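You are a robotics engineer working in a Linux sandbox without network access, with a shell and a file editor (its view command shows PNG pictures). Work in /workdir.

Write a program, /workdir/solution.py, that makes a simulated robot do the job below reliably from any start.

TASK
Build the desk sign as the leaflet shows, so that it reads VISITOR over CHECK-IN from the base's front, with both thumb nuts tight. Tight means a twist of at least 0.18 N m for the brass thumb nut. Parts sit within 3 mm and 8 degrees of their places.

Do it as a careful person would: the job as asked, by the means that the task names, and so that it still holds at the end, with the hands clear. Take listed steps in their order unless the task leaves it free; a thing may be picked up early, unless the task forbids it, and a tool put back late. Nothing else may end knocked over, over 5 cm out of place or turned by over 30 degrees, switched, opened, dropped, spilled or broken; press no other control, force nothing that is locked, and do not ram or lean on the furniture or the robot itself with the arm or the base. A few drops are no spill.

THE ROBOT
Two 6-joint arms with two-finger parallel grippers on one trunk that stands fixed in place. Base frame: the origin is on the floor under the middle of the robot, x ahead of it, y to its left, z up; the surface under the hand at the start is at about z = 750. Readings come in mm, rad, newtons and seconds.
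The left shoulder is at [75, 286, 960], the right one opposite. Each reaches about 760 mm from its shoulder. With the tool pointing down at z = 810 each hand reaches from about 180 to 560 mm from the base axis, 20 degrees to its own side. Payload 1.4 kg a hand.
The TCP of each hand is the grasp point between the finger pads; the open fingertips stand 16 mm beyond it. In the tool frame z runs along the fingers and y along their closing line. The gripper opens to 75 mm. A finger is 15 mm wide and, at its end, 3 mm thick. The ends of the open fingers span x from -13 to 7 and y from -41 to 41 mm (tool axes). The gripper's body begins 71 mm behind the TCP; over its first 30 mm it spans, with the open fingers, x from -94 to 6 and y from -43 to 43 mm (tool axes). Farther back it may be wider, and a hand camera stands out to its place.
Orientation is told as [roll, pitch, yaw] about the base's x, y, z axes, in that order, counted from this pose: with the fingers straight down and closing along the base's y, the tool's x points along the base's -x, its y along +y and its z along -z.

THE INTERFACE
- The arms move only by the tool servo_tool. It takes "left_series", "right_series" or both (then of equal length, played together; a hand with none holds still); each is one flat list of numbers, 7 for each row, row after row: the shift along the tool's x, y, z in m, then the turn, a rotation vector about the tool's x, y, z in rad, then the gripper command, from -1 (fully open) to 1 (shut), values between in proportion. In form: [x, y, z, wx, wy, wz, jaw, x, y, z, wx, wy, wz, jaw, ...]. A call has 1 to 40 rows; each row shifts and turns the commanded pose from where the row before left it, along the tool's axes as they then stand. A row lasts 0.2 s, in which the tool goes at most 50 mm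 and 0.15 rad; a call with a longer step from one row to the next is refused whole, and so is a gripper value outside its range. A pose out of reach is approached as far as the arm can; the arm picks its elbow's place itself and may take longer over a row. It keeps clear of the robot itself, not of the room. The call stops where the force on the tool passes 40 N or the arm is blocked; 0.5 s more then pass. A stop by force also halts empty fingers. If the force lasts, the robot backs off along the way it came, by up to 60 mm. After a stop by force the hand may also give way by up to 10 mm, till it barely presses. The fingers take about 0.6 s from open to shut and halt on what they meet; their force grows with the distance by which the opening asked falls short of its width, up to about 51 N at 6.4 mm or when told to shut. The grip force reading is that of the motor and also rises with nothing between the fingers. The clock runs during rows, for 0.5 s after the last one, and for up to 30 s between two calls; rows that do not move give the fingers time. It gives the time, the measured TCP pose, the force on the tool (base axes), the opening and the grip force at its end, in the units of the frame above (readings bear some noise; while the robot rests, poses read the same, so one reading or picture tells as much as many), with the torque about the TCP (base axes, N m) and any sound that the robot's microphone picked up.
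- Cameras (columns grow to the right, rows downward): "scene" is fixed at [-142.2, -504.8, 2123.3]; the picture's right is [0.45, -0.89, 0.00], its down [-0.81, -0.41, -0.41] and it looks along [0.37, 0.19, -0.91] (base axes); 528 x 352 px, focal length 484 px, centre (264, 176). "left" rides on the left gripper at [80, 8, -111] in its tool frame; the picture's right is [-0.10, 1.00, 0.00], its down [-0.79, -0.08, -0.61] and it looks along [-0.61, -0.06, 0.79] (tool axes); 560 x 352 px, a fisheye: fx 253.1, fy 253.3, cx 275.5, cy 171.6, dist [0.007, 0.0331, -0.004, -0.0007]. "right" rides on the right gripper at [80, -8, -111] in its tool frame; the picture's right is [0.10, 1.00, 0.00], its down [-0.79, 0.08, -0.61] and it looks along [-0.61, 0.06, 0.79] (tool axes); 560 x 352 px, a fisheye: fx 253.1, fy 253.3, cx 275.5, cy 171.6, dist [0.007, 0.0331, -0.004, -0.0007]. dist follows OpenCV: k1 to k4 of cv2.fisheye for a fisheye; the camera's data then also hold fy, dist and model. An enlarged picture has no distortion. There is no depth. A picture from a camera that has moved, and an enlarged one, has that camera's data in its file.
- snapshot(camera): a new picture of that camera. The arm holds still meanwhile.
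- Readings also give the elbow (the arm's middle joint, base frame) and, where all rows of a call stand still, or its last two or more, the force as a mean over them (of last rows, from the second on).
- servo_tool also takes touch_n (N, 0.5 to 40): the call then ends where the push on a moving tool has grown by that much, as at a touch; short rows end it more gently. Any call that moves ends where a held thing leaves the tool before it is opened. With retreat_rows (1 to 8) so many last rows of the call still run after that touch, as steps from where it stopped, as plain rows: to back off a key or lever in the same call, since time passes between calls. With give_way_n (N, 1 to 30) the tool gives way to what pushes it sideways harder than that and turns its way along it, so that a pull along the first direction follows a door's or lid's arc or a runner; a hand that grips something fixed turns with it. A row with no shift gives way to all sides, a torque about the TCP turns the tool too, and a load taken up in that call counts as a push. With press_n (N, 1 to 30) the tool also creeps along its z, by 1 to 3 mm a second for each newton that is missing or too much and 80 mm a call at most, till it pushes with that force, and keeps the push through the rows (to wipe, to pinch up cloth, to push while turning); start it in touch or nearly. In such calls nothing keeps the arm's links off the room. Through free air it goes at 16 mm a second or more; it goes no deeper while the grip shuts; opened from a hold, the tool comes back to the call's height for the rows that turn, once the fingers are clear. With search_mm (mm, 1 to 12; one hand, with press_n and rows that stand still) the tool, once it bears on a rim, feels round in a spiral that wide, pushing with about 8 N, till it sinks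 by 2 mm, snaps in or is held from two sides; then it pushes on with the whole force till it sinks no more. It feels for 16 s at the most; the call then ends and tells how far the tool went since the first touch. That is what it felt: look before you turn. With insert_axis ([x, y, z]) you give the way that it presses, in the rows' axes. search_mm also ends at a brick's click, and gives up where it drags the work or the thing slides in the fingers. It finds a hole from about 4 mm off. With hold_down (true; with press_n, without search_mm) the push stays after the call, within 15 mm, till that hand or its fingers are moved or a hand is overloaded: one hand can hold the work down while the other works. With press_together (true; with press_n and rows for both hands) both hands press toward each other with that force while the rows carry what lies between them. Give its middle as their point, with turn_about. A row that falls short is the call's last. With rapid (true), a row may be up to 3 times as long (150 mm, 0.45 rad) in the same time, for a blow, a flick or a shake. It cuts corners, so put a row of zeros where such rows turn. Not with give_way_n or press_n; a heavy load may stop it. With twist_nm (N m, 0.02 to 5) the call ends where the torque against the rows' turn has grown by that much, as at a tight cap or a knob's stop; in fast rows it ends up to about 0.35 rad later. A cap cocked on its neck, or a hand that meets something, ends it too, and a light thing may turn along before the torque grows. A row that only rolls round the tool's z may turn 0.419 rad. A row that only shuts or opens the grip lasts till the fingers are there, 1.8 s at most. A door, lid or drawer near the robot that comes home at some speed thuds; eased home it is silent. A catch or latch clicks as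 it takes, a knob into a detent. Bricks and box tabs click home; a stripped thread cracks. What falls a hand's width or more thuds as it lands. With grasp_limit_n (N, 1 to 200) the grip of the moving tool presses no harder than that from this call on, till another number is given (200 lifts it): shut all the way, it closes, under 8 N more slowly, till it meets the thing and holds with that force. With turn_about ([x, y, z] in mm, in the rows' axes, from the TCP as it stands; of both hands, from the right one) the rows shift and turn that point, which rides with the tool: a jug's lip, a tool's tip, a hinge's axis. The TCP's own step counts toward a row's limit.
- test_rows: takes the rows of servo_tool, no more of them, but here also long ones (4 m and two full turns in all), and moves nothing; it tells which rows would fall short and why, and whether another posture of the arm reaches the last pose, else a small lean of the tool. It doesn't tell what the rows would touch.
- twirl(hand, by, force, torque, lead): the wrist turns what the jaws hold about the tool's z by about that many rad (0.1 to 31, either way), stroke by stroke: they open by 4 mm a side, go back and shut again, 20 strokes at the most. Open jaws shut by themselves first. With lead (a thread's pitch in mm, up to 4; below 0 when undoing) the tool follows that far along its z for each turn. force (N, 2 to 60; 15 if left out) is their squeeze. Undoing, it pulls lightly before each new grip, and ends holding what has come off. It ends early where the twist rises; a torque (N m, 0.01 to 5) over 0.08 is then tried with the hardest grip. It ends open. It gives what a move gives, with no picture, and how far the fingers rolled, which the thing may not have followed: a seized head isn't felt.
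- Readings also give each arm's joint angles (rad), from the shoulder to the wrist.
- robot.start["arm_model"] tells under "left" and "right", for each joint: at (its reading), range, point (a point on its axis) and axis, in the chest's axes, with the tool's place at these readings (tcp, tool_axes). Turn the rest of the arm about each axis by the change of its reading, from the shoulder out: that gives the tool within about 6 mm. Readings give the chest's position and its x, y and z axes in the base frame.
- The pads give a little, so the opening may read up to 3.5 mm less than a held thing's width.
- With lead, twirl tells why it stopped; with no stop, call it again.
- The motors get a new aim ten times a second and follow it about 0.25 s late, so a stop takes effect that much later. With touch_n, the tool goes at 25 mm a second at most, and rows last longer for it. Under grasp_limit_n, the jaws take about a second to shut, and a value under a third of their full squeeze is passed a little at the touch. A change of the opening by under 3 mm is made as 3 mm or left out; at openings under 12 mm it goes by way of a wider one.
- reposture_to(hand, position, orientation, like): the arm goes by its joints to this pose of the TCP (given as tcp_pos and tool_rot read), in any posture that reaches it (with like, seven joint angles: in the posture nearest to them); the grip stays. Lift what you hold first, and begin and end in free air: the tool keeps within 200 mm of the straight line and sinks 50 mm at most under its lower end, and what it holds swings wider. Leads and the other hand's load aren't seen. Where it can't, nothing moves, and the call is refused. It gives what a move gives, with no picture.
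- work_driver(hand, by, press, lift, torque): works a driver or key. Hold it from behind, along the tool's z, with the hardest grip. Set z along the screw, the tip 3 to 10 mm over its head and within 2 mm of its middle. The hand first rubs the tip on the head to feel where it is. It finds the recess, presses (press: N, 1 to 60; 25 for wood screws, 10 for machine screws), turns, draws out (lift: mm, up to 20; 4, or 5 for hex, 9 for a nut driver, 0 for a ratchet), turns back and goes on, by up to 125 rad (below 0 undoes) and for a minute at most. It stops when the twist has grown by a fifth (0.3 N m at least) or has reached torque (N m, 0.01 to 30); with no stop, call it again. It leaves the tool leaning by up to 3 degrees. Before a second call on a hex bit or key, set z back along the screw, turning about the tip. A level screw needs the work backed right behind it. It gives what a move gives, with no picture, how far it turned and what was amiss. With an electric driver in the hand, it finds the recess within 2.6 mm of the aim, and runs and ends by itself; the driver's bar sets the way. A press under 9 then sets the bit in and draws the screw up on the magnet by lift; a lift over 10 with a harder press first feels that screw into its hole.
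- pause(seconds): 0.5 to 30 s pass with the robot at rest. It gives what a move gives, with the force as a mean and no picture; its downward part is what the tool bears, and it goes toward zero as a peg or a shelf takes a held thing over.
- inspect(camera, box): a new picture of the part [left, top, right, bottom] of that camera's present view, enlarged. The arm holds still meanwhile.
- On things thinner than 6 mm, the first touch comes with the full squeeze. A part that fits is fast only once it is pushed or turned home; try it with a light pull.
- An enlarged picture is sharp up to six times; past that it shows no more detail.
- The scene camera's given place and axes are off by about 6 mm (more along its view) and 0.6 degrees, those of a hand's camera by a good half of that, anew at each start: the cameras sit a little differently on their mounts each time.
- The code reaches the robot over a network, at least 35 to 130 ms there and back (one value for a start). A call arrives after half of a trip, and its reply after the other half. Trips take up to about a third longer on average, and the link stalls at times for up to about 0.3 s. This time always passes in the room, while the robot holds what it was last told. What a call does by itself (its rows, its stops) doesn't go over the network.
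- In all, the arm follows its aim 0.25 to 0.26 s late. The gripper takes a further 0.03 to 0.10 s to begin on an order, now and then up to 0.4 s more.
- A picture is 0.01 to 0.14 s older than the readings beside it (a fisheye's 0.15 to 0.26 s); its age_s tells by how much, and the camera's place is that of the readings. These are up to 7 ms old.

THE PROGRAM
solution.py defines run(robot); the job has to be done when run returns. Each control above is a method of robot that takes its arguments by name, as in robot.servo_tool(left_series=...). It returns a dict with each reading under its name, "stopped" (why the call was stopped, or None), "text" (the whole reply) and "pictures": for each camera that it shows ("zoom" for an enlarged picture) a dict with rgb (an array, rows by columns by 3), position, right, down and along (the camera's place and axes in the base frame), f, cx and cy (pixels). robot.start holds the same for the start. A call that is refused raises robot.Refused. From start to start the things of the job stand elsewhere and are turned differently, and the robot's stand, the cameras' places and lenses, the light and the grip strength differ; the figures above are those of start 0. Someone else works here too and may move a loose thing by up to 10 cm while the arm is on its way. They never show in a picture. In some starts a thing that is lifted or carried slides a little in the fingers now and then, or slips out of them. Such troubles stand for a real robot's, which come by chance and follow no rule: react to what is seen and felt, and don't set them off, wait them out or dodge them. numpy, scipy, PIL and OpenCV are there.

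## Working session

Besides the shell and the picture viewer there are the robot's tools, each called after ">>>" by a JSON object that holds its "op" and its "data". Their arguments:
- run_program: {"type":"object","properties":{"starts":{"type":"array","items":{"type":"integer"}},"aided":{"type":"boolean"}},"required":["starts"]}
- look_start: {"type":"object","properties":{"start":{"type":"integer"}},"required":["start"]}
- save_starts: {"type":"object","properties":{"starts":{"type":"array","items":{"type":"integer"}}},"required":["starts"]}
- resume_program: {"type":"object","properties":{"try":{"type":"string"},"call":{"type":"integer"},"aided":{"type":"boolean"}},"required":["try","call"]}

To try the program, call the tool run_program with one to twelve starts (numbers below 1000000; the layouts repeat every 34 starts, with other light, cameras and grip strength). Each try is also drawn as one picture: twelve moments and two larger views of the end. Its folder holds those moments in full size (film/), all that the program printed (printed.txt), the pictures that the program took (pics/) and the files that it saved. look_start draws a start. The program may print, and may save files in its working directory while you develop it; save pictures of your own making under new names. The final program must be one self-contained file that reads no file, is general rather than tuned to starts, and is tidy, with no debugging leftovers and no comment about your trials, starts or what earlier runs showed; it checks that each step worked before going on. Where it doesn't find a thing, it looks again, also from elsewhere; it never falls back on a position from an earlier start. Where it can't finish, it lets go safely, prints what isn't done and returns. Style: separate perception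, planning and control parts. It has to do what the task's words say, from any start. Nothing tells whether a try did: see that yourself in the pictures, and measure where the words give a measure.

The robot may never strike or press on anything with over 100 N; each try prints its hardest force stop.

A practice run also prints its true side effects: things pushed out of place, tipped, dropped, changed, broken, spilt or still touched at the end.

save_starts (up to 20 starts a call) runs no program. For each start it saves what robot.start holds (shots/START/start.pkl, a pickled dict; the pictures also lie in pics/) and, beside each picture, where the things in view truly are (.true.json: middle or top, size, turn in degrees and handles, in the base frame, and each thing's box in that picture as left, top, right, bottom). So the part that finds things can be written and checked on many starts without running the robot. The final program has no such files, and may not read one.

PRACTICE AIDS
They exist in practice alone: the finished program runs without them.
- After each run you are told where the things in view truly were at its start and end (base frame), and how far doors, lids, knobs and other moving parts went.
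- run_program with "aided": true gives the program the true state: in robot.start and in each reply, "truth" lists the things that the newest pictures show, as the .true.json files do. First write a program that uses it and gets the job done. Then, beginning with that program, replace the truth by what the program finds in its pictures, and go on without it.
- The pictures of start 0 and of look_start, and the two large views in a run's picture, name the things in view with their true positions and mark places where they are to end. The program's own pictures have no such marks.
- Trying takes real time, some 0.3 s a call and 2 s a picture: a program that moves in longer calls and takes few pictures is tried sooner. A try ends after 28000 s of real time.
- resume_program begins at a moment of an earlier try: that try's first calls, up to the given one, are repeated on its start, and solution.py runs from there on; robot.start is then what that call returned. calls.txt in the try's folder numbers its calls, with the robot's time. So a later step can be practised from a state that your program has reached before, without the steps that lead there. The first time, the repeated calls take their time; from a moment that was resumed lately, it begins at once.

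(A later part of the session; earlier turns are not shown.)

```bash
cd /workdir; cat src/85_skills.py
```

```text
# ======================================================================================
# Control: fitting the parts
# ======================================================================================

NO_FORCE = np.zeros(3)


class Seating:
    """Puts the held tile into a slot. Its leading corner goes in where there is room, is
    pushed into the slot's corner, and stays there while the tile is raised upright."""

    HIGH, OVER = (4.0, 7.0, 50.0), (3.2, 4.0)

    def __init__(self, hand, host, index, scene):
        self.hand, self.host, self.scene = hand, host, scene
        self.tries = {Slot(host, index, side): 0 for side in (-1, 1)}
        self.choose_side()

    def choose_side(self):
        """Lean to the side that has failed less often, or else to the handier one."""
        obstacles = Obstacles(self.scene.things(self.hand.held))
        costs = {slot: slot.cost(self.hand.arm, self.hand.grasp, obstacles, 0.0) + 50 * count
                 for slot, count in self.tries.items()}
        self.slot = min(costs, key=costs.get)
        if np.isinf(costs[self.slot]):
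            raise Trouble("the tile has turned in the fingers")

    def tool(self, place, lean=1.0, swing=0.0):
        return self.slot.leaning(place, lean, swing) @ inverse(self.hand.grip)

    def felt(self):
        return self.slot.place_of(self.hand.tool @ self.hand.grip)

    def push(self, *stages, pace=4.0):
        """Stages are the force toward the corner, the leading corner's place, lean and swing."""
        self.hand.push([(self.tool(*pose), -self.slot.direction(force)) for force, *pose in stages],
                       transform(self.hand.grip, self.slot.lead), pace)

    def measure(self):
        around = transform(self.host.pose, self.slot.rim + box_corners((-24, -60, 0), (24, 16, 0)))
        picture = self.hand.measure([self.scene.base], around)
        self.slot.host = self.scene.as_seen(self.host, picture)
        return picture

    def touch_down(self):
        """Set the tile on the rim. A picture tells least along its line of sight, so the tile
        is taken to be where, on that line, it touches."""
        self.hand.line(self.tool((*self.OVER, 12)), pace=10)
        self.hand.line(self.tool((*self.OVER, 3)), pace=4)
        self.hand.trim(self.tool((*self.OVER, 3)), 1.8, 1)
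        self.push((NO_FORCE, (*self.OVER, -4.5), 1.0), pace=3)
        eye, pose = self.measure().eye, self.hand.held.pose
        poses = [shift(*step * unit(transform(pose, self.slot.lead) - eye)) @ pose
                 for step in np.arange(-5, 5, 0.1)]
        places = np.array([self.slot.place_of(pose) for pose in poses])
        depths = ((SLOT_SIZE - places[:, :2]) * np.tan([TILT_ACROSS, TILT_ALONG])).min(1)
        touching = places[:, 2] < -depths * np.all(places[:, :2] > 0, axis=1)
        if touching.any() and not touching[0]:
            self.hand.grip = inverse(self.hand.tool) @ poses[touching.argmax()]

    def slide_in(self):
        """Whether the tile goes down to the slot's floor."""
        if np.abs(self.felt() - (*self.OVER, -2)).max() > 7:
            return False
        corner = (0.4, 0.2, min(self.felt()[2], -1.8) - 0.3)
        self.push(((3, 3, 4), corner, 1.0))
        if np.any(self.felt()[:2] > (1.6, 1.4)):
            self.push(((4.5, 4.5, 3), corner, 1.0))
        if np.any(self.felt()[:2] < (-3.5, -4.5)):
            return False
        self.push(((2.3, 2.3, 4), (0.7, 0.3, -4.5), 0.8), ((1.7, 1.7, 5.5), (0.5, 0.3, -6), 0.55),
                  ((1.5, 1.5, 7), (0.3, 0.2, -7), 0.3), pace=5)
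        if self.felt()[2] > -5.5:
            self.push(*(((0, 0.5, 6), (0.6, 0.3, -7), 0.3, swing * DEG) for swing in (3, -3, 0)), pace=2.5)
        if self.felt()[2] > -4.5:
            return False
        self.push(((0, 0, 5), (0.5, 0.5, -7), 0.0), pace=6)
        return self.felt()[2] < -5.5

    def run(self):
        for _ in range(4):
            self.measure()
            side = self.slot.side
            self.choose_side()
            if self.slot.side != side:
                self.hand.line(self.tool(self.HIGH))
                self.measure()
            self.touch_down()
            if self.slide_in():
                return
            self.tries[self.slot] += 1
            self.hand.relax()
            self.hand.line(raised(self.hand.tool, 18), pace=6)
            self.hand.line(self.tool(self.HIGH))
        raise Trouble("the tile doesn't go into its slot")


class Mounting:
    """Puts the held rail over the posts: at each step of theirs first the hole near the hand,
    then the far one."""

    def __init__(self, hand, scene):
        self.hand, self.scene, self.base = hand, scene, scene.base

    def tool(self, near, far, offset=(0, 0), swing=0.0):
        """The tool's pose with the holes at these heights."""
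        axes = rot_z(swing / (2 * POST_Y)) @ rot_x((far - near) / (2 * POST_Y))
        hole = frame(axes, (offset[0], offset[1] - POST_Y, near))
        return self.base.pose @ hole @ shift(0, POST_Y, 0) @ inverse(self.hand.grip)

    def beside(self, height):
        return self.tool(POST_TIP + height, POST_TIP + height + 2, (-30, 0))

    def felt(self):
        """The places of the near hole and of the far one, from the feet of their posts."""
        holes = np.c_[Base.posts, (0, 0)]
        return transform(inverse(self.base.pose) @ self.hand.tool @ self.hand.grip, holes) - holes

    def push(self, tools, force=NO_FORCE):
        self.hand.push([(tool, self.base.pose[:3, :3] @ force) for tool in tools],
                       transform(self.hand.grip, (0, -60, 0)), 3)

    def near_drops(self, level):
        """Whether the near hole goes over the step that ends at this height. The rail slopes, so
        that the step's rim dips into the hole and guides it while the rail is drawn along."""
        slope = 24 if level == POST_TIP else 13
        for aside in (0, 1.2, -1.2, 2.4, -2.4):
            def tool(height, along):
                return self.tool(level + height, level + height + slope, (aside, along))

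            self.hand.line(tool(4, -1.5), pace=8)
            self.hand.trim(tool(4, -1.5))
            self.push([tool(-5, -1.5)])
            for along, force in ((1.0, (0, 2.5, -1)), (-1.0, (0, -2.5, -1))):
                if self.felt()[0, 2] > level - 2.5:
                    self.push([tool(-5, along)], force)
            if self.felt()[0, 2] < level - 2.5:
                return True
            self.hand.relax()
        return False

    def far_drops(self, level):
        """Whether the far hole goes over that step too, as it is swung to and fro."""
        self.push([self.tool(level - 6, level + 7), self.tool(level - 6, level - 9)])
        for width in (8, 13):
            self.push([self.tool(level - 6, level - 9, swing=swing) for swing in (width, -width, 0)])
            if self.felt()[1, 2] < level - 4:
                return abs(self.felt()[1, 0]) < 10
        return False

    def lift_off(self):
        """Level the rail and draw it off the posts."""
        self.hand.relax()
        level = self.felt()[:, 2].max()
        self.hand.line(self.tool(level, level), self.tool(POST_TIP + 12, POST_TIP + 14), pace=6)

    def run(self):
        seat = self.hand.held.seat
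        for _ in range(3):
            self.hand.line(self.beside(10))
            self.base = self.scene.as_seen(self.scene.base, self.hand.measure([]))
            if all(self.near_drops(top) and self.far_drops(top) for _, top in POST_STEPS[::-1] if top > seat):
                self.hand.line(self.tool(seat + 1, seat + 1), pace=6)
                self.push([self.tool(seat - 1, seat - 1)], -2 * UP)
                if np.all(self.felt()[:, 2] - seat < (5, 6)):
                    return
            self.lift_off()
        raise Trouble("the rail doesn't go over the posts")


class AtPost:
    """Work at the tip of one post."""

    def __init__(self, hand, post, scene):
        self.hand, self.post, self.scene = hand, post, scene
        self.tip = transform(scene.base.pose, (*post, POST_TIP))

    @property
    def shank(self):
        return self.tip + box_corners((-9, -9, -85), (9, 9, 0))

    def find_tip(self, picture):
        self.tip = transform(self.scene.as_seen(self.scene.base, picture).pose, (*self.post, POST_TIP))


class Threading(AtPost):
    """Puts the held thumb nut on a post and gives it its first turn."""

    @property
    def yaws(self):
        if not np.isfinite(nut_cost(self.hand.arm, self.hand.grasp, self.tip)):
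            raise Trouble("the nut has turned in the fingers")
        return starting_yaws(self.hand.arm, self.tip, self.hand.grasp.tool)

    def tool(self, height, yaw):
        """The tool's pose with the nut's collar that high over the post's tip."""
        return frame(rot_z(yaw), self.tip + (height - NUT_COLLAR[1]) * UP) @ inverse(self.hand.grip)

    def felt(self):
        """The nut's collar from the post's tip."""
        return transform(self.hand.tool @ self.hand.grip, NUT_COLLAR[1] * UP) - self.tip

    def push(self, height, yaws, force, pace):
        self.hand.push([(self.tool(height, yaw), -force * UP) for yaw in yaws], self.hand.grip[:3, 3], pace)

    def run(self):
        hand = self.hand
        for _ in range(4):
            hand.line(self.tool(NUT_HOVER, self.yaws[0]))
            self.find_tip(hand.measure([], self.shank))
            yaws = self.yaws
            hand.line(self.tool(3, yaws[0]), pace=4)
            hand.trim(self.tool(3, yaws[0]), 0.7, 4)
            self.push(-6, yaws[:1], 0, 3)
            self.push(-9, yaws[:1], 2, 3)
            self.push(self.felt()[2] - 0.5, yaws, 3, FAST)
            if self.felt()[2] < -3 and np.linalg.norm(self.felt()[:2]) < 5:
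                return
            hand.relax()
            hand.line(self.tool(3, yaws[-1]), pace=4)
            hand.follow([hand.posture_for(self.tool(3, yaw)) for yaw in yaws[::-1]], dwell=0)
        raise Trouble("the nut doesn't go on its post")


class Screwing(AtPost):
    """Screws a started thumb nut down, stroke by stroke, and tightens it."""

    OPEN, LIGHT_SQUEEZE, WHOLE_WAY = 50.0, 14.0, 9 * 2 * np.pi
    SEATING_TWIST, TIGHT_TWIST, FULL_TWIST, TIGHTENING_LEAD = 0.08, 0.24, 0.3, 3.4 * DEG

    def __init__(self, hand, post, scene, nut):
        super().__init__(hand, post, scene)
        self.nut, self.hold = nut, turning_tool(hand.arm, self.tip)
        self.yaws = stroke_yaws(hand.arm, self.tip, self.hold, TURNING_HEIGHTS)
        self.friction = []

    def tool(self, yaw):
        return frame(rot_z(yaw), self.tip + (NUT_SEAT - POST_TIP) * UP) @ self.hold

    def above(self):
        """A pose over the nut from which the fingers can come down around it."""
        for yaw in self.yaws:
            if distance := leeway(self.hand.arm, self.tool(yaw), backed, APPROACHES[1:]):
                return backed(self.tool(yaw), distance)
        raise Trouble("the nut is out of reach")

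    @property
    def yaw(self):
        middle = self.yaws.mean()
        return middle + heading(rot_z(-middle) @ -self.hand.tool[:3, 0])

    @property
    def twist(self):
        """The torque that the nut bears."""
        return self.hand.twist - np.median(self.friction)

    def regrip(self, yaw, squeeze):
        """Let the nut go, turn to a yaw and grip it there."""
        hand = self.hand
        hand.relax()
        hand.open(self.OPEN)
        yaws = np.linspace(self.yaw, yaw, int(abs(yaw - self.yaw) / (8 * DEG)) + 2)
        hand.follow([hand.posture_for(self.tool(yaw)) for yaw in yaws], dwell=0)
        hand.shut(squeeze)
        if abs(hand.gap - 2 * NUT_HEAD[0]) > 4:
            raise Trouble("the nut is not on its post", self.nut)

    def turn(self, yaws):
        self.hand.push([(self.tool(yaw), -UP) for yaw in yaws], np.zeros(3), FAST)

    def run_down(self):
        """One stroke with a grip that slips at a light twist; whether the nut met the rail. Then
        the twist grows, or the fingers roll off the nut's middle."""
        self.regrip(self.yaws[0], self.LIGHT_SQUEEZE)
        for part in np.array_split(self.yaws[1:], 3):
            self.turn(part)
            aside = np.linalg.norm(difference(self.tool(self.yaw), self.hand.tool)[3:5])
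            if len(self.friction) >= 3 and (self.twist > self.SEATING_TWIST or aside > 4.5):
                return True
            self.friction.append(self.hand.twist)
        return False

    def tighten(self):
        """Turn on with the full grip; whether the nut has borne a twist that makes it tight. The
        wrist's command leads the nut by a fixed angle, which bounds the twist."""
        self.regrip(self.yaws[len(self.yaws) // 4], 200)
        twists = [0.0] * 4
        while np.mean(twists[-4:]) < self.FULL_TWIST and len(twists) < 50 and self.yaw > self.yaws[-2]:
            self.turn([self.yaw - self.TIGHTENING_LEAD])
            twists.append(self.twist)
            if len(twists) > 16 and np.mean(twists[-4:]) < self.SEATING_TWIST / 2:
                break
        return np.mean(twists[-4:]) > self.TIGHT_TWIST

    def run(self):
        self.find_tip(self.hand.look())
        self.hand.line(self.tool(self.yaw), pace=8)
        strokes = int(self.WHOLE_WAY / np.ptp(self.yaws))
        for stroke in range(2 * strokes):
            if (self.run_down() or stroke >= strokes) and self.tighten():
                return
        raise Trouble("the nut doesn't get tight")
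```

```bash
cd /workdir; cat src/90_worker.py src/95_job.py
```

```text
# ======================================================================================
# Control: both hands at the desk
# ======================================================================================

class Worker:
    """Looks around and moves things. One hand works at a time; the other is parked."""

    def __init__(self, robot):
        self.hands = {side: Hand(robot, side) for side in ("right", "left")}
        self.arms = [hand.arm for hand in self.hands.values()]
        self.active, self.scene, self.lookouts = self.hands["right"], None, {}
        self.doubtful, self.stuck_with, self.surveys, self.tried = [], None, 0, Tried([], [])

    def park(self, hand):
        self._go(hand, read_posture(hand.arm, PARKED[hand.side]))

    def _go(self, hand, posture):
        gaps = {hand.gap, (1 - hand.jaw) / 2 * MAX_GAP} if hand.held is None else {hand.gap}
        points, route = np.concatenate([gripper_points(gap) for gap in set(map(round, gaps))]), [posture]
        if hand.held is not None:
            points = np.r_[points, load_points(hand.held, hand.grip)]
        if self.scene is not None:
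            route = plan_route(hand.arm, hand.joints, posture, points, Obstacles(self.scene.things(hand.held)))
        if route is None:
            raise Trouble(f"the {hand.side} arm finds no way")
        hand.follow(route, 0.6 * FAST if isinstance(hand.held, Rail) else FAST)

    def travel(self, hand, posture):
        if hand is not self.active:
            self.park(self.active)
            self.active = hand
        self._go(hand, posture)

    def reach(self, hand, tool):
        self.travel(hand, hand.posture_for(tool))
        hand.trim(tool, 5.0, 2)

    def survey(self):
        """Pictures of the whole desk, by arm."""
        pictures = {hand.arm: [] for hand in self.hands.values()}
        for hand in (self.hands["left"], self.hands["right"]):
            hand.aim_gap(MAX_GAP)
            for posture in survey_postures(hand.arm, self.surveys):
                self.travel(hand, posture)
                pictures[hand.arm].append(hand.look())
        self.surveys += 1
        return pictures

    def get_bearings(self):
        """Find all things, and with their help the arms' errors."""
        surveys = self.survey()
        for hand in self.hands.values():
            hand.arm.assume(Arm.TYPICAL)
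            hand.white = balance_white(surveys[hand.arm])
            for picture in surveys[hand.arm]:
                picture.white = hand.white
                picture.update()
        self.scene = Scene(surveys)
        for hand in self.hands.values():
            hand.lens.update()
            self.lookouts[hand] = Lookouts(hand.arm, hand.lens, self.scene.base)

    def look_at(self, targets):
        """Go where most of the targets can be seen; gives the hand and the targets in view."""
        def choice(hand):
            score, posture, shown = self.lookouts[hand].choose(targets, self.scene, hand.joints)
            return score - 2 * (hand is not self.active), hand, posture, shown

        if not targets:
            return self.active, []
        _, hand, posture, shown = max(map(choice, self.hands.values()), key=lambda found: found[0])
        if shown:
            hand.aim_gap(MAX_GAP)
            self.travel(hand, posture)
        return hand, shown

    def look_around(self, thing, place, count, size=None):
        """Pictures of a place from several sides; with a size, enlarged ones of that much."""
        pictures = []
        for _ in range(count):
            hand, shown = self.look_at([spot_target(thing, place, 6.0, [p.eye for p in pictures])])
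            if shown:
                pictures.append(hand.zoom(place + box_corners([-size] * 3, [size] * 3)) if size else hand.look())
        return pictures

    def search(self, kind, place=None):
        """Look for lacking things of a kind around a place, and then everywhere."""
        if place is not None and kind is not Rail:
            self.scene.update(self.look_around(None, np.r_[place[:2], DESK + 30], 5))
        if self.scene.lacks(kind):
            self.scene.update(sum(self.survey().values(), []))

    def study(self, thing):
        """Find out from close pictures how a tile or nut lies."""
        pictures = self.look_around(thing, thing.place, 3, thing.radius + 6)
        fit, found = fit_at(type(thing), pictures, thing.place, self.scene.things(thing), wobble=UNSURE)
        if fit < 0.5:
            raise Trouble(f"{thing.name} can't be made out", thing)
        thing.pose = found.pose_like(thing.pose)
        thing.pose = grounded(thing)

    def read_letters(self, tiles):
        """Read the letters of these tiles, as far as their faces can be seen."""
        used = {tile: [] for tile in tiles}
        while True:
            hand, shown = self.look_at([face_target(tile, eyes) for tile, eyes in used.items()
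                                        if tile.letter is None and len(eyes) < 4])
            if not shown:
                return
            for tile, *_ in shown:
                picture = hand.zoom(tile.corners)
                used[tile].append(picture.eye)
                letter, upside_down = read_face(tile, picture, self.scene.things(tile))
                if letter == "" or (letter and upside_down):
                    tile.pose = tile.pose @ HALF_TURNS[letter == ""]
                tile.letter = letter or None

    def pick(self, hand, thing, grasp):
        """Take a thing up, after making sure that it is still there."""
        def hover():
            tool = thing.pose @ grasp.entry
            hand.aim_gap(grasp.gap)
            self.reach(hand, backed(tool, leeway(hand.arm, tool, backed, APPROACHES)))

        self.tried.takings.append(thing.pose @ grasp.entry)
        hover()
        self.doubtful.append(thing)
        if not self.scene.confirm(thing, [hand.zoom(thing.corners, 90) if isinstance(thing, Nut) else hand.look()]):
            if not self.scene.confirm(thing, self.look_around(thing, thing.place, 2, thing.radius + 6)):
                raise Trouble(f"{thing.name} is not where it was")
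            hover()
        tool = thing.pose @ grasp.entry
        hand.line(backed(tool, 30))
        hand.trim(backed(tool, 30), 3.0, 2)
        hand.line(tool)
        if hand.trim(tool, 1.2) > 6:
            raise Trouble(f"the fingers don't get around {thing.name}")
        hand.take(thing, grasp)
        if self.scene.on_posts(thing):
            return Mounting(hand, self.scene).lift_off()
        hand.lift()
        try:
            hand.find_held(self.scene.things(thing))
        except Trouble:
            if hand.holds:
                hand.line(tool, pace=6)
                hand.release()
            raise

    def set_down(self, hand, plan, stage=None):
        """Leave the held thing on the desk."""
        thing = hand.held
        for _ in range(3):
            stage = stage or plan.stage_for(hand.arm, hand.grasp)
            tool = stage.release @ hand.grasp.tool
            self.tried.leavings.append(tool)
            self.reach(hand, raised(tool, leeway(hand.arm, tool, raised, LIFTS) or LIFTS[0]))
            hand.measure([self.scene.stand])
            tool = stage.release @ hand.grasp.tool
            if np.isfinite(grasp_cost(hand.arm, raised(tool, 3), hand.grasp, plan.obstacles, 0.0)):
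                break
            stage = None
        else:
            raise Trouble(f"{thing.name} can't be set down")
        hand.line(raised(tool, 4), pace=10)
        hand.trim(raised(tool, 4), 1.5, 1)
        hand.push([(raised(tool, -2), NO_FORCE)], hand.grip[:3, 3], 3)
        thing.pose = stage.rest
        hand.release()
        self.trust(thing)

    def lay_down(self, hand):
        """Leave the held thing on the bare desk, however it then comes to lie."""
        thing, grasp = hand.held, hand.grasp
        points = np.r_[gripper_points(grasp.gap), load_points(thing, hand.grip)]
        obstacles = Obstacles(self.scene.things(thing))
        axes = grasp.tool[:3, :3] if isinstance(thing, Rail) else FINGERS_DOWN
        for (_, spot), yaw in itertools.product(free_spots(self.scene, thing, ()), np.arange(0, 360, 30) * DEG):
            tool = frame(rot_z(yaw) @ axes, spot)
            tool = raised(tool, DESK + 8 - transform(tool, points)[:, 2].min())
            if obstacles.clearance(transform(tool, points)) > 7 and grasp_cost(hand.arm, tool, grasp, obstacles) < np.inf:
                self.reach(hand, raised(tool, leeway(hand.arm, tool, raised, LIFTS)))
                hand.line(raised(tool, -7), pace=4)
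                thing.pose = hand.tool @ hand.grip
                return hand.release()
        raise Trouble(f"there is no place for {thing.name}")

    def trust(self, thing):
        """A thing that was handled is where it is thought to be."""
        self.doubtful = [other for other in self.doubtful if other is not thing]

    def handle(self, thing, goal=None, direct=True, shunned=()):
        """Take a thing up, and leave it at a stage unless the grasp suits the goal. Gives
        whether it could be taken at all."""
        if isinstance(thing, Nut) or (isinstance(thing, Tile) and not settled(thing.pose)[1]):
            self.study(thing)
        plan = Transfer(self.scene, thing, self.arms, self.tried, goal, shunned)
        found = plan.first_hold(direct)
        if found is None:
            return False
        arm, grasp, alias, stage = found
        hand, thing.pose = self.hands[arm.side], thing.pose @ alias
        self.pick(hand, thing, grasp)
        if stage is not None:
            self.set_down(hand, plan, stage)
        return True

    def advance(self, thing, goal=None, direct=True):
        """Handle a thing, or else a neighbour that hinders the hand."""
        if not (self.handle(thing, goal, direct)
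                or any(self.handle(other, shunned=[thing]) for other in self.scene.neighbours(thing))):
            raise Trouble(f"there is no way to take {thing.name}", thing)

    def fetch(self, thing, goal):
        """Get a thing into a grasp that suits a goal; gives the hand that holds it."""
        for other in self.scene.in_the_way():
            if other is not thing and not self.scene.on_posts(other):
                self.advance(other)
        for _ in range(6):
            self.advance(thing, goal)
            if self.active.held is thing:
                return self.active
        raise Trouble(f"{thing.name} doesn't get into a suitable grasp", thing)

    def free_hand(self):
        """After a trouble: put down what is still held, unless it is on the posts, where it can
        stay, and get the hand clear."""
        hand, thing = self.active, self.active.held
        if thing is not None:
            thing.pose = hand.tool @ hand.grip
        if not hand.holds or self.scene.on_posts(thing):
            hand.release()
            hand.anchor()
        elif self.stuck_with is thing:
            self.lay_down(hand)
        else:
            self.stuck_with = thing
            hand.relax()
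            hand.lift()
            hand.anchor()
            self.set_down(hand, Transfer(self.scene, thing, [], self.tried))
        self.stuck_with = None

    def recover(self):
        """Get the hand clear and find again what may have moved."""
        self.free_hand()
        while self.doubtful:
            thing = self.doubtful[-1]
            if thing is self.scene.base:
                self.scene.find_sign(sum(self.survey().values(), []))
            else:
                self.scene.forget(thing)
                self.search(type(thing), thing.place)
            self.trust(thing)


# ======================================================================================
# The job
# ======================================================================================

class Job(Worker):
    """The leaflet's steps. Each is checked; it is due until it has passed, and again if the
    part that it built in turns out not to be there."""

    MOST_TROUBLES = 10

    def __init__(self, robot):
        super().__init__(robot)
        self.passed = {}
        self.steps = [("finding the parts", self.get_bearings),
                      *self.row_steps(LOWER_ROW, "lower"), ("the slotted rail", self.put_rail, True),
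                      *self.row_steps(UPPER_ROW, "upper"), ("the top rail", self.put_rail, False)]
        for side, post in zip(("right", "left"), Base.posts):
            self.steps += [(f"starting the {side} nut", self.start_nut, post),
                           (f"tightening the {side} nut", self.tighten_nut, post)]

    def row_steps(self, row, name):
        return [*((f"tile {letter} in slot {index + 1} of the {name} row", self.put_tile, row, index)
                  for index, letter in enumerate(row)), (f"checking the {name} row", self.check_row, row)]

    def steps_due(self):
        return [step for step in self.steps
                if step[0] not in self.passed or self.passed[step[0]] not in [None, *self.scene.built]]

    def host_of(self, row):
        return next(thing for thing in [self.scene.base, *self.scene.built] if getattr(thing, "row", "") == row)

    def tiles_in(self, host):
        seats = np.array([Slot(host, index).seat[:3, 3] for index in range(len(host.row))])
        return [thing for thing in self.scene.built if np.linalg.norm(seats - thing.place, axis=1).min() < 5]

    def tile_with(self, letter, goal):
        """A loose tile with this letter; tiles that can't be read where they lie are moved."""
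        def effort(tile):
            return np.linalg.norm(tile.place - self.scene.base.place)

        for _ in range(8):
            if not any(tile.letter == letter for tile in self.scene.all_loose(Tile)):
                self.read_letters(self.scene.all_loose(Tile))
            found, unread = ([t for t in self.scene.all_loose(Tile) if t.letter == k] for k in (letter, None))
            if found:
                return min(found, key=effort)
            if unread:
                tile = min(unread, key=effort)
                self.study(tile)
                self.read_letters([tile])
                if tile.letter is None:
                    self.advance(tile, goal, direct=False)
            elif self.scene.lacks(Tile):
                self.search(Tile)
            else:
                for tile in self.scene.all_loose(Tile):
                    tile.letter = None
        raise Trouble(f"no tile {letter} is found")

    def put_tile(self, row, index):
        host, hand = self.host_of(row), self.hands["right"]
        slots = [Slot(host, index, side) for side in (-1, 1)]
        for tile in self.tiles_in(host):
            if (tile.place - slots[0].seat[:3, 3]) @ host.pose[:3, 1] < 0:
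                self.scene.loosen(tile)
        obstacles = Obstacles(self.scene.things(*self.scene.all_loose(Tile), *self.scene.in_the_way()))

        @functools.lru_cache(maxsize=None)
        def goal(arm, grasp):
            return min(slot.cost(arm, grasp, obstacles) for slot in slots) if arm is hand.arm else np.inf

        tile = self.tile_with(row[index], goal)
        self.fetch(tile, goal)
        seating = Seating(hand, host, index, self.scene)
        self.reach(hand, seating.tool(Seating.HIGH))
        seating.run()
        self.scene.build_in(tile, Slot(host, index).seat)
        hand.release()
        self.check_tiles([tile], host)
        self.trust(tile)
        return tile

    def check_tiles(self, tiles, host):
        """See from the front that these tiles show their letters and sit in their slots."""
        used, doubts = {tile: [] for tile in tiles}, Counter()
        while used:
            hand, shown = self.look_at([face_target(tile, eyes) for tile, eyes in used.items() if doubts[tile] < 5])
            if not shown:
                tile = next(iter(used))
                raise Trouble(f"tile {tile.letter} doesn't sit in its slot", tile)
            for tile, *_ in shown:
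                picture = hand.zoom(transform(tile.pose, box_corners((-20, -40, -34), (20, 40, 24))))
                used[tile].append(picture.eye)
                sits = self.scene.sits(tile, host, picture)
                doubts[tile] += 1 if sits is None else 2
                if sits:
                    del used[tile]

    def check_row(self, row):
        self.check_tiles(self.tiles_in(self.host_of(row)), self.host_of(row))

    def put_rail(self, slotted):
        hand, base = self.hands["right"], self.scene.base
        if not any(rail.slotted == slotted for rail in self.scene.all_loose(Rail)):
            self.search(Rail)
            raise Trouble("a rail is not found")
        rail = next(rail for rail in self.scene.all_loose(Rail) if rail.slotted == slotted)
        seat = base.pose @ shift(0, 0, rail.seat)
        obstacles = Obstacles(self.scene.things(rail, *self.scene.in_the_way()))

        def goal(arm, grasp):
            return rail_cost(arm, grasp, rail, base, obstacles) if arm is hand.arm else np.inf

        if np.abs(rail.corners - transform(seat, rail.solids[0].corners)).max() > 2.5:
            self.fetch(rail, goal)
            mounting = Mounting(hand, self.scene)
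            self.reach(hand, mounting.beside(15))
            mounting.run()
            hand.release()
        self.scene.build_in(rail, seat)
        if not all(self.is_down(rail, np.array([*post, rail.height]), post) for post in Base.posts):
            raise Trouble("the rail doesn't sit on its seat", rail)
        self.trust(rail)
        return rail

    def is_down(self, thing, point, post):
        """Whether a point of a part on a post is seen at its place, in one of a few views."""
        base, eyes = self.scene.base, []
        points = transform(base.pose, box_corners((-20, -20, 10), (20, 20, 150)) + (*post, 0))
        ahead = transform(thing.pose, point) - 22 * base.pose[:3, 0]
        for _ in range(3):
            hand, _ = self.look_at([Target(thing, ahead[None], -base.pose[:3, 0], (0.35, 1.0), eyes, 12 * DEG)])
            picture = hand.zoom(points)
            eyes.append(picture.eye)
            if abs(self.scene.rise(thing, point, base, picture)) < 2.5:
                return True
        return False

    def start_nut(self, post):
        tip = transform(self.scene.base.pose, (*post, POST_TIP))
        if not self.scene.all_loose(Nut):
            self.search(Nut)
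            raise Trouble("a thumb nut is not found")
        nut = min(self.scene.all_loose(Nut), key=lambda nut: np.linalg.norm(nut.place - tip))
        if not self.scene.on_posts(nut):
            hand = self.fetch(nut, functools.lru_cache(maxsize=None)(functools.partial(nut_cost, tip=tip)))
            threading = Threading(hand, post, self.scene)
            self.reach(hand, threading.tool(NUT_HOVER, threading.yaws[0]))
            threading.run()
            hand.release()
        self.scene.build_in(nut, self.scene.base.pose @ shift(*post, POST_TIP))
        self.trust(nut)
        return nut

    def tighten_nut(self, post):
        seat = self.scene.base.pose @ shift(*post, NUT_SEAT)
        nut = min(self.scene.built, key=lambda thing: np.linalg.norm(thing.place - seat[:3, 3]))
        screwing = max((Screwing(hand, post, self.scene, nut) for hand in self.hands.values()),
                       key=lambda screwing: len(screwing.yaws) + 3 * (screwing.hand is self.active))
        screwing.hand.aim_gap(screwing.OPEN)
        self.reach(screwing.hand, screwing.above())
        screwing.run()
        screwing.hand.release()
        nut.pose = seat
        if not self.is_down(nut, np.zeros(3), post):
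            raise Trouble("the nut doesn't sit on the rail")

    def work(self):
        """Do the steps that are due; gives the trouble at which it gives up, if any."""
        troubles, shaken = Counter(), False
        while self.steps_due():
            name, action, *arguments = self.steps_due()[0]
            try:
                if shaken and self.scene is not None:
                    self.recover()
                else:
                    self.passed[name] = action(*arguments)
                    self.tried = Tried([], [])
                shaken = False
            except Exception as trouble:
                troubles[name] += 1
                if troubles[name] >= self.MOST_TROUBLES:
                    return trouble
                bumped = isinstance(trouble, Bump) and self.scene and self.scene.base
                self.doubtful += filter(None, [getattr(trouble, "thing", None), bumped])
                shaken = True
        return None

    def leave(self):
        """Let go of what is held and take both hands out of the way."""
        for hand in (self.active, *self.hands.values()):
            try:
                if hand.held is not None:
                    self.free_hand()
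                self.park(hand)
            except Exception as trouble:
                print(f"The {hand.side} hand stays where it is: {trouble}.")


def run(robot):
    job = Job(robot)
    trouble = job.work()
    job.leave()
    if trouble is None:
        print("The sign reads VISITOR over CHECK-IN, and both thumb nuts are tight.")
    else:
        print(f"Not done ({trouble}):", "; ".join(step[0] for step in job.steps_due()))
```

```bash
cd /workdir; cat src/75_grasps.py
```

```text
# ======================================================================================
# Planning: grasps, and changes of grasp by way of the desk
# ======================================================================================

class Grasp:
    """The tool's pose in a thing's frame, the width between the pads, and how poor a hold it is.

    With a skew the fingers meet the thing turned by that much, and align it as they shut."""

    def __init__(self, tool, width, cost, skew=None):
        self.tool, self.width, self.cost = tool, width, cost
        self.entry = tool if skew is None else frame(rotation(skew)) @ tool
        self.gap = round(min(width + 18 + (0 if skew is None else 24 * np.linalg.norm(skew)), MAX_GAP))


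Hold = namedtuple("Hold", "arm grasp")
Stage = namedtuple("Stage", "release rest cost")
Tried = namedtuple("Tried", "takings leavings")
STEEPEST, STAGE_COST, REPEAT_COST, TYPICAL_SQUEEZE, PAD_LENGTH = -0.4, 12.0, 5.0, 1.2, 18.0
GRIPPER_HULL = gripper_points(30)[ConvexHull(gripper_points(30)).vertices]


def grasp_frame(closing, approach, tip):
    """The tool's pose with the fingertips' middle at `tip`."""
    return frame(np.c_[np.cross(closing, approach), closing, approach], tip - 16 * approach)


def tile_grasps():
    """Grasps across each pair of faces, from all around, deep and shallow."""
    grasps = []
    for axis, flip, angle in itertools.product(range(3), (1, -1), np.arange(0, 360, 10) * DEG):
        closing = flip * np.eye(3)[axis]
        approach = np.roll([0, np.cos(angle), np.sin(angle)], axis)
        steep = abs(approach[2])
        asides = (0, -13, 13, -19, 19)[:1 + 2 * (axis < 2) * ((steep < 0.9) * 1 + (steep < 0.7))]
        forward = [7 * np.cross(closing, np.round(approach))] * int(axis == 0 and steep > 0.9)
        for aim in [*np.outer(asides, UP), *forward]:
            slope = np.maximum(np.abs(approach), 1e-9)
            before, beyond = (((TILE / 2 + way * aim * np.sign(approach)) / slope).min() for way in (1, -1))
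            for bite, cost in ((24, 0.0), (17, 0.5), (9.5, 2.0), (6.5, 3.5)):
                if bite < before + beyond + 1 and (bite > 7 or before < 10):
                    tool = grasp_frame(closing, approach, aim + (bite - before) * approach)
                    grasps.append(Grasp(tool, TILE[axis], cost + 0.5 * axis + aim @ aim / 18**2))
    return grasps


def nut_grasps():
    """Grasps across the head, from above, from below and from the side; and across the faces."""
    grasps = []
    for beyond, cost in ((6.5, 0.0), (3.5, 1.0), (1.0, 2.5)):
        for angle in np.arange(0, 360, 10) * DEG:
            approach = np.array([np.sin(angle), 0, np.cos(angle)])
            tool = grasp_frame(np.array([0, 1, 0]), approach, 2.5 * UP + beyond * approach)
            grasps.append(Grasp(tool, 2 * NUT_HEAD[0], cost))
        for flip in (1, -1):
            tool = grasp_frame(flip * UP, np.array([1, 0, 0]), np.array([beyond - 3, 0, 0]))
            grasps.append(Grasp(tool, NUT_HEAD[2] - NUT_COLLAR[1], cost + 3))
    return grasps


def rail_grasps():
    """Grasps across a rail near its right end, with the camera on that end's side."""
    return [Grasp(shift(0, -along, depth) @ frame(rot_x(tilt * DEG) @ rot_z(np.pi / 2) @ FINGERS_DOWN)
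                  @ shift(0, 0, -16), 28.0, abs(along - 115) / 12 + abs(tilt) / 20 + cost)
            for along in (70, 85, 100, 115, 124) for tilt in (-10, 0, 10, 20, 30)
            for depth, cost in ((-6, 0.0), (-2, 1.0), (2.5, 3.0))]


GRASPS = {Tile: tile_grasps(), Nut: nut_grasps(), Rail: rail_grasps()}

# By how many degrees a grasp may be skewed about the vertical, and about a level axis.
SKEWS = {Tile: ((-28, -14, 14, 28), (-8, 8)), Nut: ((-10, 10), ()), Rail: ((), (-10, -5, 5, 10))}

# How far a grasp on a nut may be shifted along the tool's x and z.
NUT_SHIFTS = ((-4.5, 0), (4.5, 0), (0, -2.5), (-3.5, -2.5), (3.5, -2.5))

# How a part may be let go on the desk, how it then rests, and what that costs.
RESTS = {
    Tile: [(np.eye(3), np.eye(3), 0.0),
           *((turn(way * np.pi / 2),) * 2 + (6.0,) for turn in (rot_x, rot_y) for way in (-1, 1))],
    Nut: [(np.eye(3), np.eye(3), 0.0),
          *((rot_y(way * release * DEG), rot_y(way * rest * DEG), cost) for way in (-1, 1)
            for release, rest, cost in ((15, 0, 2.5), (55, 47, 5.0), (90, 90, 8.0), (104, 90, 10.0)))],
    Rail: [(np.eye(3), np.eye(3), 0.0)]}


def makeshifts(grasp, thing):
    """The skewed and shifted variants of a grasp, for a thing as it lies. The pads square a tile
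    only if they pinch its faces; else it stays as it is, held by two edges."""
    def skewed(skew):
        cost, tool = grasp.cost + np.linalg.norm(skew) / (5 * DEG), frame(rotation(skew)) @ grasp.tool
        if isinstance(thing, Tile) and grasp.width > TILE[0]:
            return Grasp(tool, np.abs(tool[:3, 1]) @ np.minimum(TILE, np.where(
                np.abs(grasp.tool[:3, 1]) > 0.9, np.inf, PAD_LENGTH)), cost + 2)
        return Grasp(grasp.tool, grasp.width, cost, skew)

    up = thing.pose[2, :3]
    axes = up, np.cross(up, grasp.tool[:3, 1])
    return [*(skewed(axis * angle * DEG) for axis, angles in zip(axes, SKEWS[type(thing)]) for angle in angles),
            *(Grasp(grasp.tool @ shift(x, 0, z), grasp.width, grasp.cost + 2 - z)
              for x, z in NUT_SHIFTS * isinstance(thing, Nut))]


def rough_costs(arms, tools, poses):
    """About how awkward each arm's tool, given in a thing's frame, is at each of the thing's
    poses; this minds only the arm and the desk."""
    tools, costs = np.reshape(tools, (-1, 4, 4)), np.full((len(arms), len(poses)), np.inf)
    steep = tools[:, :3, 2] @ poses[:, 2, :3].T < STEEPEST
    for arm in dict.fromkeys(arms):
        pairs = np.argwhere(steep & np.array([other is arm for other in arms])[:, None])
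        for rows, columns in (part.T for part in np.array_split(pairs, len(pairs) // 20000 + 1)):
            placed = poses[columns] @ tools[rows]
            height = (placed[:, 2, :3] @ GRIPPER_HULL.T).min(1) + placed[:, 2, 3] - DESK
            room = arm.room(arm.rough_joints(placed))
            cost = (3 * (1 + placed[:, 2, 2]) + 0.1 / np.maximum(room, 0.02)
                    + np.maximum(6 / np.maximum(height, TIGHT), TYPICAL_SQUEEZE))
            costs[rows, columns] = np.where((room > 0.02) & (height > TIGHT), cost, np.inf)
    return costs


def leeway(arm, tool, move, distances):
    """The first of these distances by which the arm can move the tool from a pose; else 0."""
    return next((d for d in distances if arm.joints_for(move(tool, d), margin=0.04) is not None), 0.0)


def grasp_cost(arm, tool, grasp, obstacles, needed=TIGHT):
    """How awkward it is to take or leave a thing with the tool at a pose; inf if impossible."""
    joints = arm.joints_for(tool, margin=0.02 + 0.015 * needed)
    if tool[2, 2] > STEEPEST or joints is None:
        return np.inf
    opened, closed = gripper_points(grasp.gap), gripper_points(round(grasp.width))
    reading = arm.forward(joints) @ inverse(tool)
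    clear = obstacles.room(tool, reading @ tool, opened, 12.0)
    if clear <= needed or not obstacles.allow_links(arm, joints):
        return np.inf
    back, lift = leeway(arm, tool, backed, APPROACHES), leeway(arm, tool, raised, LIFTS)
    if not (back and lift):
        return np.inf
    for way, points in [*((backed(tool, share * back), opened) for share in (0.2, 0.45, 0.7, 1)),
                        *((raised(tool, share * lift), closed) for share in (0, 0.5, 1))]:
        clear = obstacles.room(way, reading @ way, points, clear)
        if clear <= needed:
            return np.inf
    blind = Stand.solids[0].hides(transform(backed(tool, back), arm.mount[:3, 3]), transform(tool, [(0, 0, 25)]))
    bend = arm.bend(arm.rough_joints(np.array([tool, backed(tool, back), raised(tool, lift)]))).min()
    return (3 * (1 + tool[2, 2]) + 6 / clear + 0.1 / arm.room(joints) + 3 * blind[0] + 0.25 / bend**2
            + (APPROACHES[0] - back + LIFTS[0] - lift) / 15)


def free_spots(scene, thing, shunned):
    """Places on the bare desk with room around them, spread out, as (cost, place)."""
    spots = level_grid(DESK, 12.0).reshape(-1, 3)
    spots = spots[(spots[:, :2] @ scene.extent[:, :2].T + scene.extent[:, 2]).max(1) < -25]
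    for other in shunned:
        spots = spots[other.distance(spots) > 130]
    low, high = (np.min([other.distance(spots + height * UP) for other in scene.things(thing)
                         if other.corners[:, 2].max() > DESK + height], 0) for height in (2, 95))
    costs = np.where(low > 32, 60 / np.clip(low, 32, 90) + 80 / np.clip(high, 20, 160), np.inf)
    chosen = []
    while np.isfinite(costs.min()):
        chosen.append((costs.min(), spots[costs.argmin()]))
        costs[np.linalg.norm(spots - chosen[-1][1], axis=1) < 60] = np.inf
    return chosen


def faces_a_camera(pose):
    """Whether a hand's camera can get in front of the letter of a tile with this pose."""
    x, y, _ = transform(pose, (-130, 0, 0))
    return pose[2, 0] < 0.5 and x > 150 and np.hypot(x - 60, abs(y) - 300) < 470


def stages(thing, spots, obstacles):
    """The ways in which a thing can be left at these spots."""
    corners = transform(inverse(thing.pose), thing.corners)

    def on_desk(axes, spot):
        return frame(axes, spot - (corners @ axes[2]).min() * UP)

    found = [Stage(on_desk(rot_z(yaw) @ release, spot), on_desk(rot_z(yaw) @ rest, spot),
                   STAGE_COST + cost + own + np.linalg.norm(spot - thing.place) / 400)
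             for cost, spot in spots for release, rest, own in RESTS[type(thing)]
             for yaw in np.arange(0, 360, 30) * DEG]
    if isinstance(thing, Rail):
        points = load_points(thing, shift(0, 0, 8))
        found = [s for s in found if obstacles.clearance(transform(s.rest, points), 8.0) > 7.5]
    if isinstance(thing, Tile) and thing.letter is None:
        found = [s._replace(cost=s.cost + 15 * (not faces_a_camera(s.rest))) for s in found]
    return found


class Transfer:
    """Plans how a thing gets into a grasp that suits a goal, by way of the desk if need be.

    `goal(arm, grasp)` tells how awkward a grasp is for what is to be done with the thing; without
    a goal any stage will do that is not near the shunned things. What was tried before is avoided.
    All choices are first rated roughly; the most promising are then rated exactly."""

    def __init__(self, scene, thing, arms, tried, goal=None, shunned=()):
        self.thing, self.obstacles, self.tried = thing, Obstacles(scene.things(thing)), tried
        self.aliases = np.array(thing.aliases)
        self.holds = [Hold(arm, grasp) for arm in arms for grasp in GRASPS[type(thing)]]
        self.goals = np.array([goal(*hold) if goal else np.inf for hold in self.holds])
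        if np.isfinite(self.goals).any():
            self.goals -= self.goals.min()
        self.stages = stages(thing, free_spots(scene, thing, shunned), self.obstacles)
        self.releases, self.rests = (np.reshape([stage[k] for stage in self.stages], (-1, 4, 4)) for k in (0, 1))
        self.own = np.array([stage.cost for stage in self.stages])

    def _exact(self, hold, tool, earlier):
        """The exact cost of having the tool at a pose, where it may have been on earlier tries."""
        repeats = sum(np.all(np.linalg.norm(difference(tool, other).reshape(2, 3), axis=1) < (25 * DEG, 20))
                      for other in earlier)
        return grasp_cost(hold.arm, tool, hold.grasp, self.obstacles) + REPEAT_COST * repeats

    @staticmethod
    def _leavings(holds, releases):
        """The rough costs of leaving the thing from these holds at these poses."""
        return rough_costs([hold.arm for hold in holds], [hold.grasp.tool for hold in holds], releases)

    def _takings(self, holds, poses):
        """The rough costs of taking the thing, by hold, pose and alias."""
        costs = rough_costs([hold.arm for hold in holds], [hold.grasp.entry for hold in holds],
                            (poses[:, None] @ self.aliases).reshape(-1, 4, 4))
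        own = np.array([hold.grasp.cost for hold in holds])
        return (costs + own[:, None]).reshape(len(holds), len(poses), len(self.aliases))

    def _take(self, hold, pose, rough):
        """The exact cost of taking the thing at a pose, and the alias with which it is lowest."""
        best = np.inf, None
        for k in np.argsort(rough):
            if rough[k] < best[0]:
                tool = pose @ self.aliases[k] @ hold.grasp.entry
                cost = hold.grasp.cost + self._exact(hold, tool, self.tried.takings)
                best = (cost, self.aliases[k]) if cost < best[0] else best
        return best

    def _onward(self, goals, column):
        """The exact cost of a stage and of going on from it."""
        pose, finals, best = self.rests[column], np.flatnonzero(np.isfinite(goals)), np.inf
        takings = self._takings([self.holds[row] for row in finals], pose[None])[:, 0]
        rough = takings.min(1) + goals[finals]
        for k in np.argsort(rough)[:8]:
            if rough[k] < best:
                best = min(best, self._take(self.holds[finals[k]], pose, takings[k])[0] + goals[finals[k]])
        return self.own[column] + best

    def _rough_onward(self, goals):
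        """The rough cost of each stage and of going on from it."""
        finals, onward = np.flatnonzero(np.isfinite(goals)), np.full(len(self.stages), np.inf)
        for rows in np.array_split(finals, len(finals) // 30 + 1):
            takings = self._takings([self.holds[row] for row in rows], self.rests).min(2)
            onward = np.minimum(onward, (takings + goals[rows, None]).min(0, initial=np.inf))
        return self.own + onward

    def _best(self, holds, takings, leavings, onward, goals):
        """The total cost, the hold's number and the stage of the best way through a stage."""
        onward, rated = onward.copy(), set()
        for _ in range(1500 if leavings.size else 0):
            totals = takings[:, None] + leavings + onward
            row, column = np.unravel_index(totals.argmin(), totals.shape)
            if not np.isfinite(totals[row, column]):
                break
            if goals is not None and column not in rated:
                onward[column] = self._onward(goals, column)
                rated.add(column)
            elif (row, column) not in rated:
                tool = self.releases[column] @ holds[row].grasp.tool
                leavings[row, column] = self._exact(holds[row], tool, self.tried.leavings)
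                rated.add((row, column))
            else:
                return totals[row, column], row, self.stages[column]
        return np.inf, None, None

    def _staging(self, holds, takings):
        """The best way through a stage from which the goal is one, two or three grasps away;
        failing that, through any stage."""
        leavings, goals = self._leavings(holds, self.releases), self.goals
        for _ in range(3):
            onward = self._rough_onward(goals)
            best = self._best(holds, takings, leavings, onward, goals)
            if np.isfinite(best[0]):
                return best
            useful = np.argsort(onward)[:min(np.isfinite(onward).sum(), 150)]
            goals = (self._leavings(self.holds, self.releases[useful]) + onward[useful]).min(1, initial=np.inf)
        cost, row, stage = self._best(holds, takings, leavings, self.own, None)
        return cost + 3 * STAGE_COST, row, stage

    def _first(self, holds, goals):
        pose = self.thing.pose
        rough = self._takings(holds, pose[None])[:, 0]
        takes = {row: self._take(holds[row], pose, rough[row]) for row in np.flatnonzero(np.isfinite(goals))}
        cost, row = min(((takes[row][0] + goals[row], row) for row in takes), default=(np.inf, None))
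        stage = None
        if cost > STAGE_COST + 6:
            takes = [self._take(hold, pose, costs) for hold, costs in zip(holds, rough)]
            rows = [row for row, take in enumerate(takes) if np.isfinite(take[0])]
            staged = self._staging([holds[row] for row in rows], np.array([takes[row][0] for row in rows]))
            if staged[0] < cost:
                cost, row, stage = staged[0], rows[staged[1]], staged[2]
        return (*holds[row], takes[row][1], stage) if np.isfinite(cost) else None

    def first_hold(self, direct=True):
        """The arm, the grasp and the alias with which to take the thing, and its stage, which is
        None if the grasp suits the goal; None if the thing can't be taken."""
        goals = self.goals if direct else np.full(len(self.holds), np.inf)
        found = self._first(self.holds, goals)
        if found is None:
            holds = [Hold(arm, variant) for arm, grasp in self.holds for variant in makeshifts(grasp, self.thing)]
            found = self._first(holds, np.repeat(goals, len(holds) // len(goals)))
        return found

    def stage_for(self, arm, grasp):
        """Where to leave the thing that is held with this grasp."""
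        stage = self._staging([Hold(arm, grasp)], np.zeros(1))[2]
        if stage is None:
            raise Trouble(f"there is no place for {self.thing.name}")
        return stage


# ======================================================================================
# Planning: the parts' places
# ======================================================================================

TILT_ACROSS, TILT_ALONG = 11 * DEG, 4.5 * DEG
NUT_HOVER, STARTING_HEIGHTS, TURNING_HEIGHTS = 18.0, (-3, 11), (-6, 0)


class Slot:
    """A tile's place. The tile goes in leaning to the left and to one side (`side` is 1 away
    from the reader, -1 toward), so that one corner leads. That corner's place is told from
    the slot's own corner: inward across the slot, inward along it, and up from the rim."""

    def __init__(self, host, index, side=1):
        self.host, self.index, self.side = host, index, side
        self.ways = np.array([-side, -1, 1])
        self.lead = np.array([side, 1, -1]) * TILE / 2
        self.rim = np.array([0, slot_y(index, len(host.row)), host.height])
        self.corner = self.rim - self.ways * (*SLOT_SIZE, 0) / 2

    @property
    def seat(self):
        return self.host.pose @ shift(*self.rim + (TILE[2] / 2 - SLOT_DEPTH) * UP)

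    def leaning(self, place, lean=1.0, swing=0.0):
        """The tile's pose with its leading corner at a place, and that share of the full lean."""
        axes = rot_z(swing) @ rot_y(lean * self.side * TILT_ACROSS) @ rot_x(-lean * TILT_ALONG)
        return self.host.pose @ frame(axes, self.corner + self.ways * place) @ shift(*-self.lead)

    def place_of(self, pose):
        """The place of the leading corner of a tile with this pose."""
        return (transform(inverse(self.host.pose) @ pose, self.lead) - self.corner) * self.ways

    def direction(self, vector):
        return self.host.pose[:3, :3] @ (self.ways * vector)

    def cost(self, arm, grasp, obstacles, needed=TIGHT):
        """How awkward a grasp is for putting a tile in; the camera has to be on the right."""
        x, y, z = grasp.tool[:3, :3].T
        tip = transform(grasp.tool, (0, 0, 16))
        if abs(y[0]) < 0.95 or x[1] > -0.6 or z[1] < -0.2 or not -6 < tip[2] < 19:
            return np.inf
        poses = [self.leaning((3, 3, -3)), self.leaning((0.6, 0.6, -SLOT_DEPTH), 0.0)]
        return sum(grasp_cost(arm, pose @ grasp.tool, grasp, obstacles, needed) for pose in poses)


def rail_cost(arm, grasp, rail, base, obstacles):
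    """How awkward a grasp is for putting a rail over the posts."""
    tools = [base.pose @ shift(0, 0, height) @ grasp.tool for height in (rail.seat, POST_TIP + 15)]
    if arm.joints_for(tools[1], margin=0.08) is None:
        return np.inf
    return grasp_cost(arm, tools[0], grasp, obstacles)


def stroke_yaws(arm, tip, tool, heights):
    """The yaws, clockwise, through which an arm can turn a nut at these heights over a post's
    tip; `tool` is the tool's pose in the nut's frame."""
    yaws = heading(tip - arm.foot) + np.arange(112, -113, -8) * DEG
    free = [all(arm.joints_for(frame(rot_z(yaw), tip + height * UP) @ tool, margin=0.08) is not None
                for height in heights) for yaw in yaws]
    runs, count = ndimage.label(free)
    return max((yaws[runs == k + 1] for k in range(count)), key=len, default=yaws[:0])


def starting_yaws(arm, tip, tool):
    """The yaws of a nut's first turn; at the first of them it can also be held over the tip."""
    yaws, high = (stroke_yaws(arm, tip, tool, heights) for heights in (STARTING_HEIGHTS, [NUT_HOVER + 8]))
    return yaws[yaws <= high[0]] if np.isin(high, yaws).any() else yaws[:0]


def turning_tool(arm, tip):
    """The tool's pose, in a seated nut's frame, with which an arm has the longest stroke."""
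    tools = [frame(rot_y(-tilt * DEG) @ FINGERS_DOWN, 3.5 * UP) @ shift(0, 0, -12) for tilt in (0, 10, 20, 30)]
    return max(tools, key=lambda tool: len(stroke_yaws(arm, tip, tool, TURNING_HEIGHTS)) - 12 * abs(tool[2, 0]))


def nut_cost(arm, grasp, tip):
    """How awkward a grasp is for starting a nut on a post."""
    if grasp.tool[2, 2] > -np.cos(35 * DEG) or abs(grasp.tool[2, 1]) > 0.1:
        return np.inf
    count = len(starting_yaws(arm, tip, grasp.tool))
    return 100 / count + 4 * abs(grasp.tool[2, 0]) if count > 10 else np.inf
```

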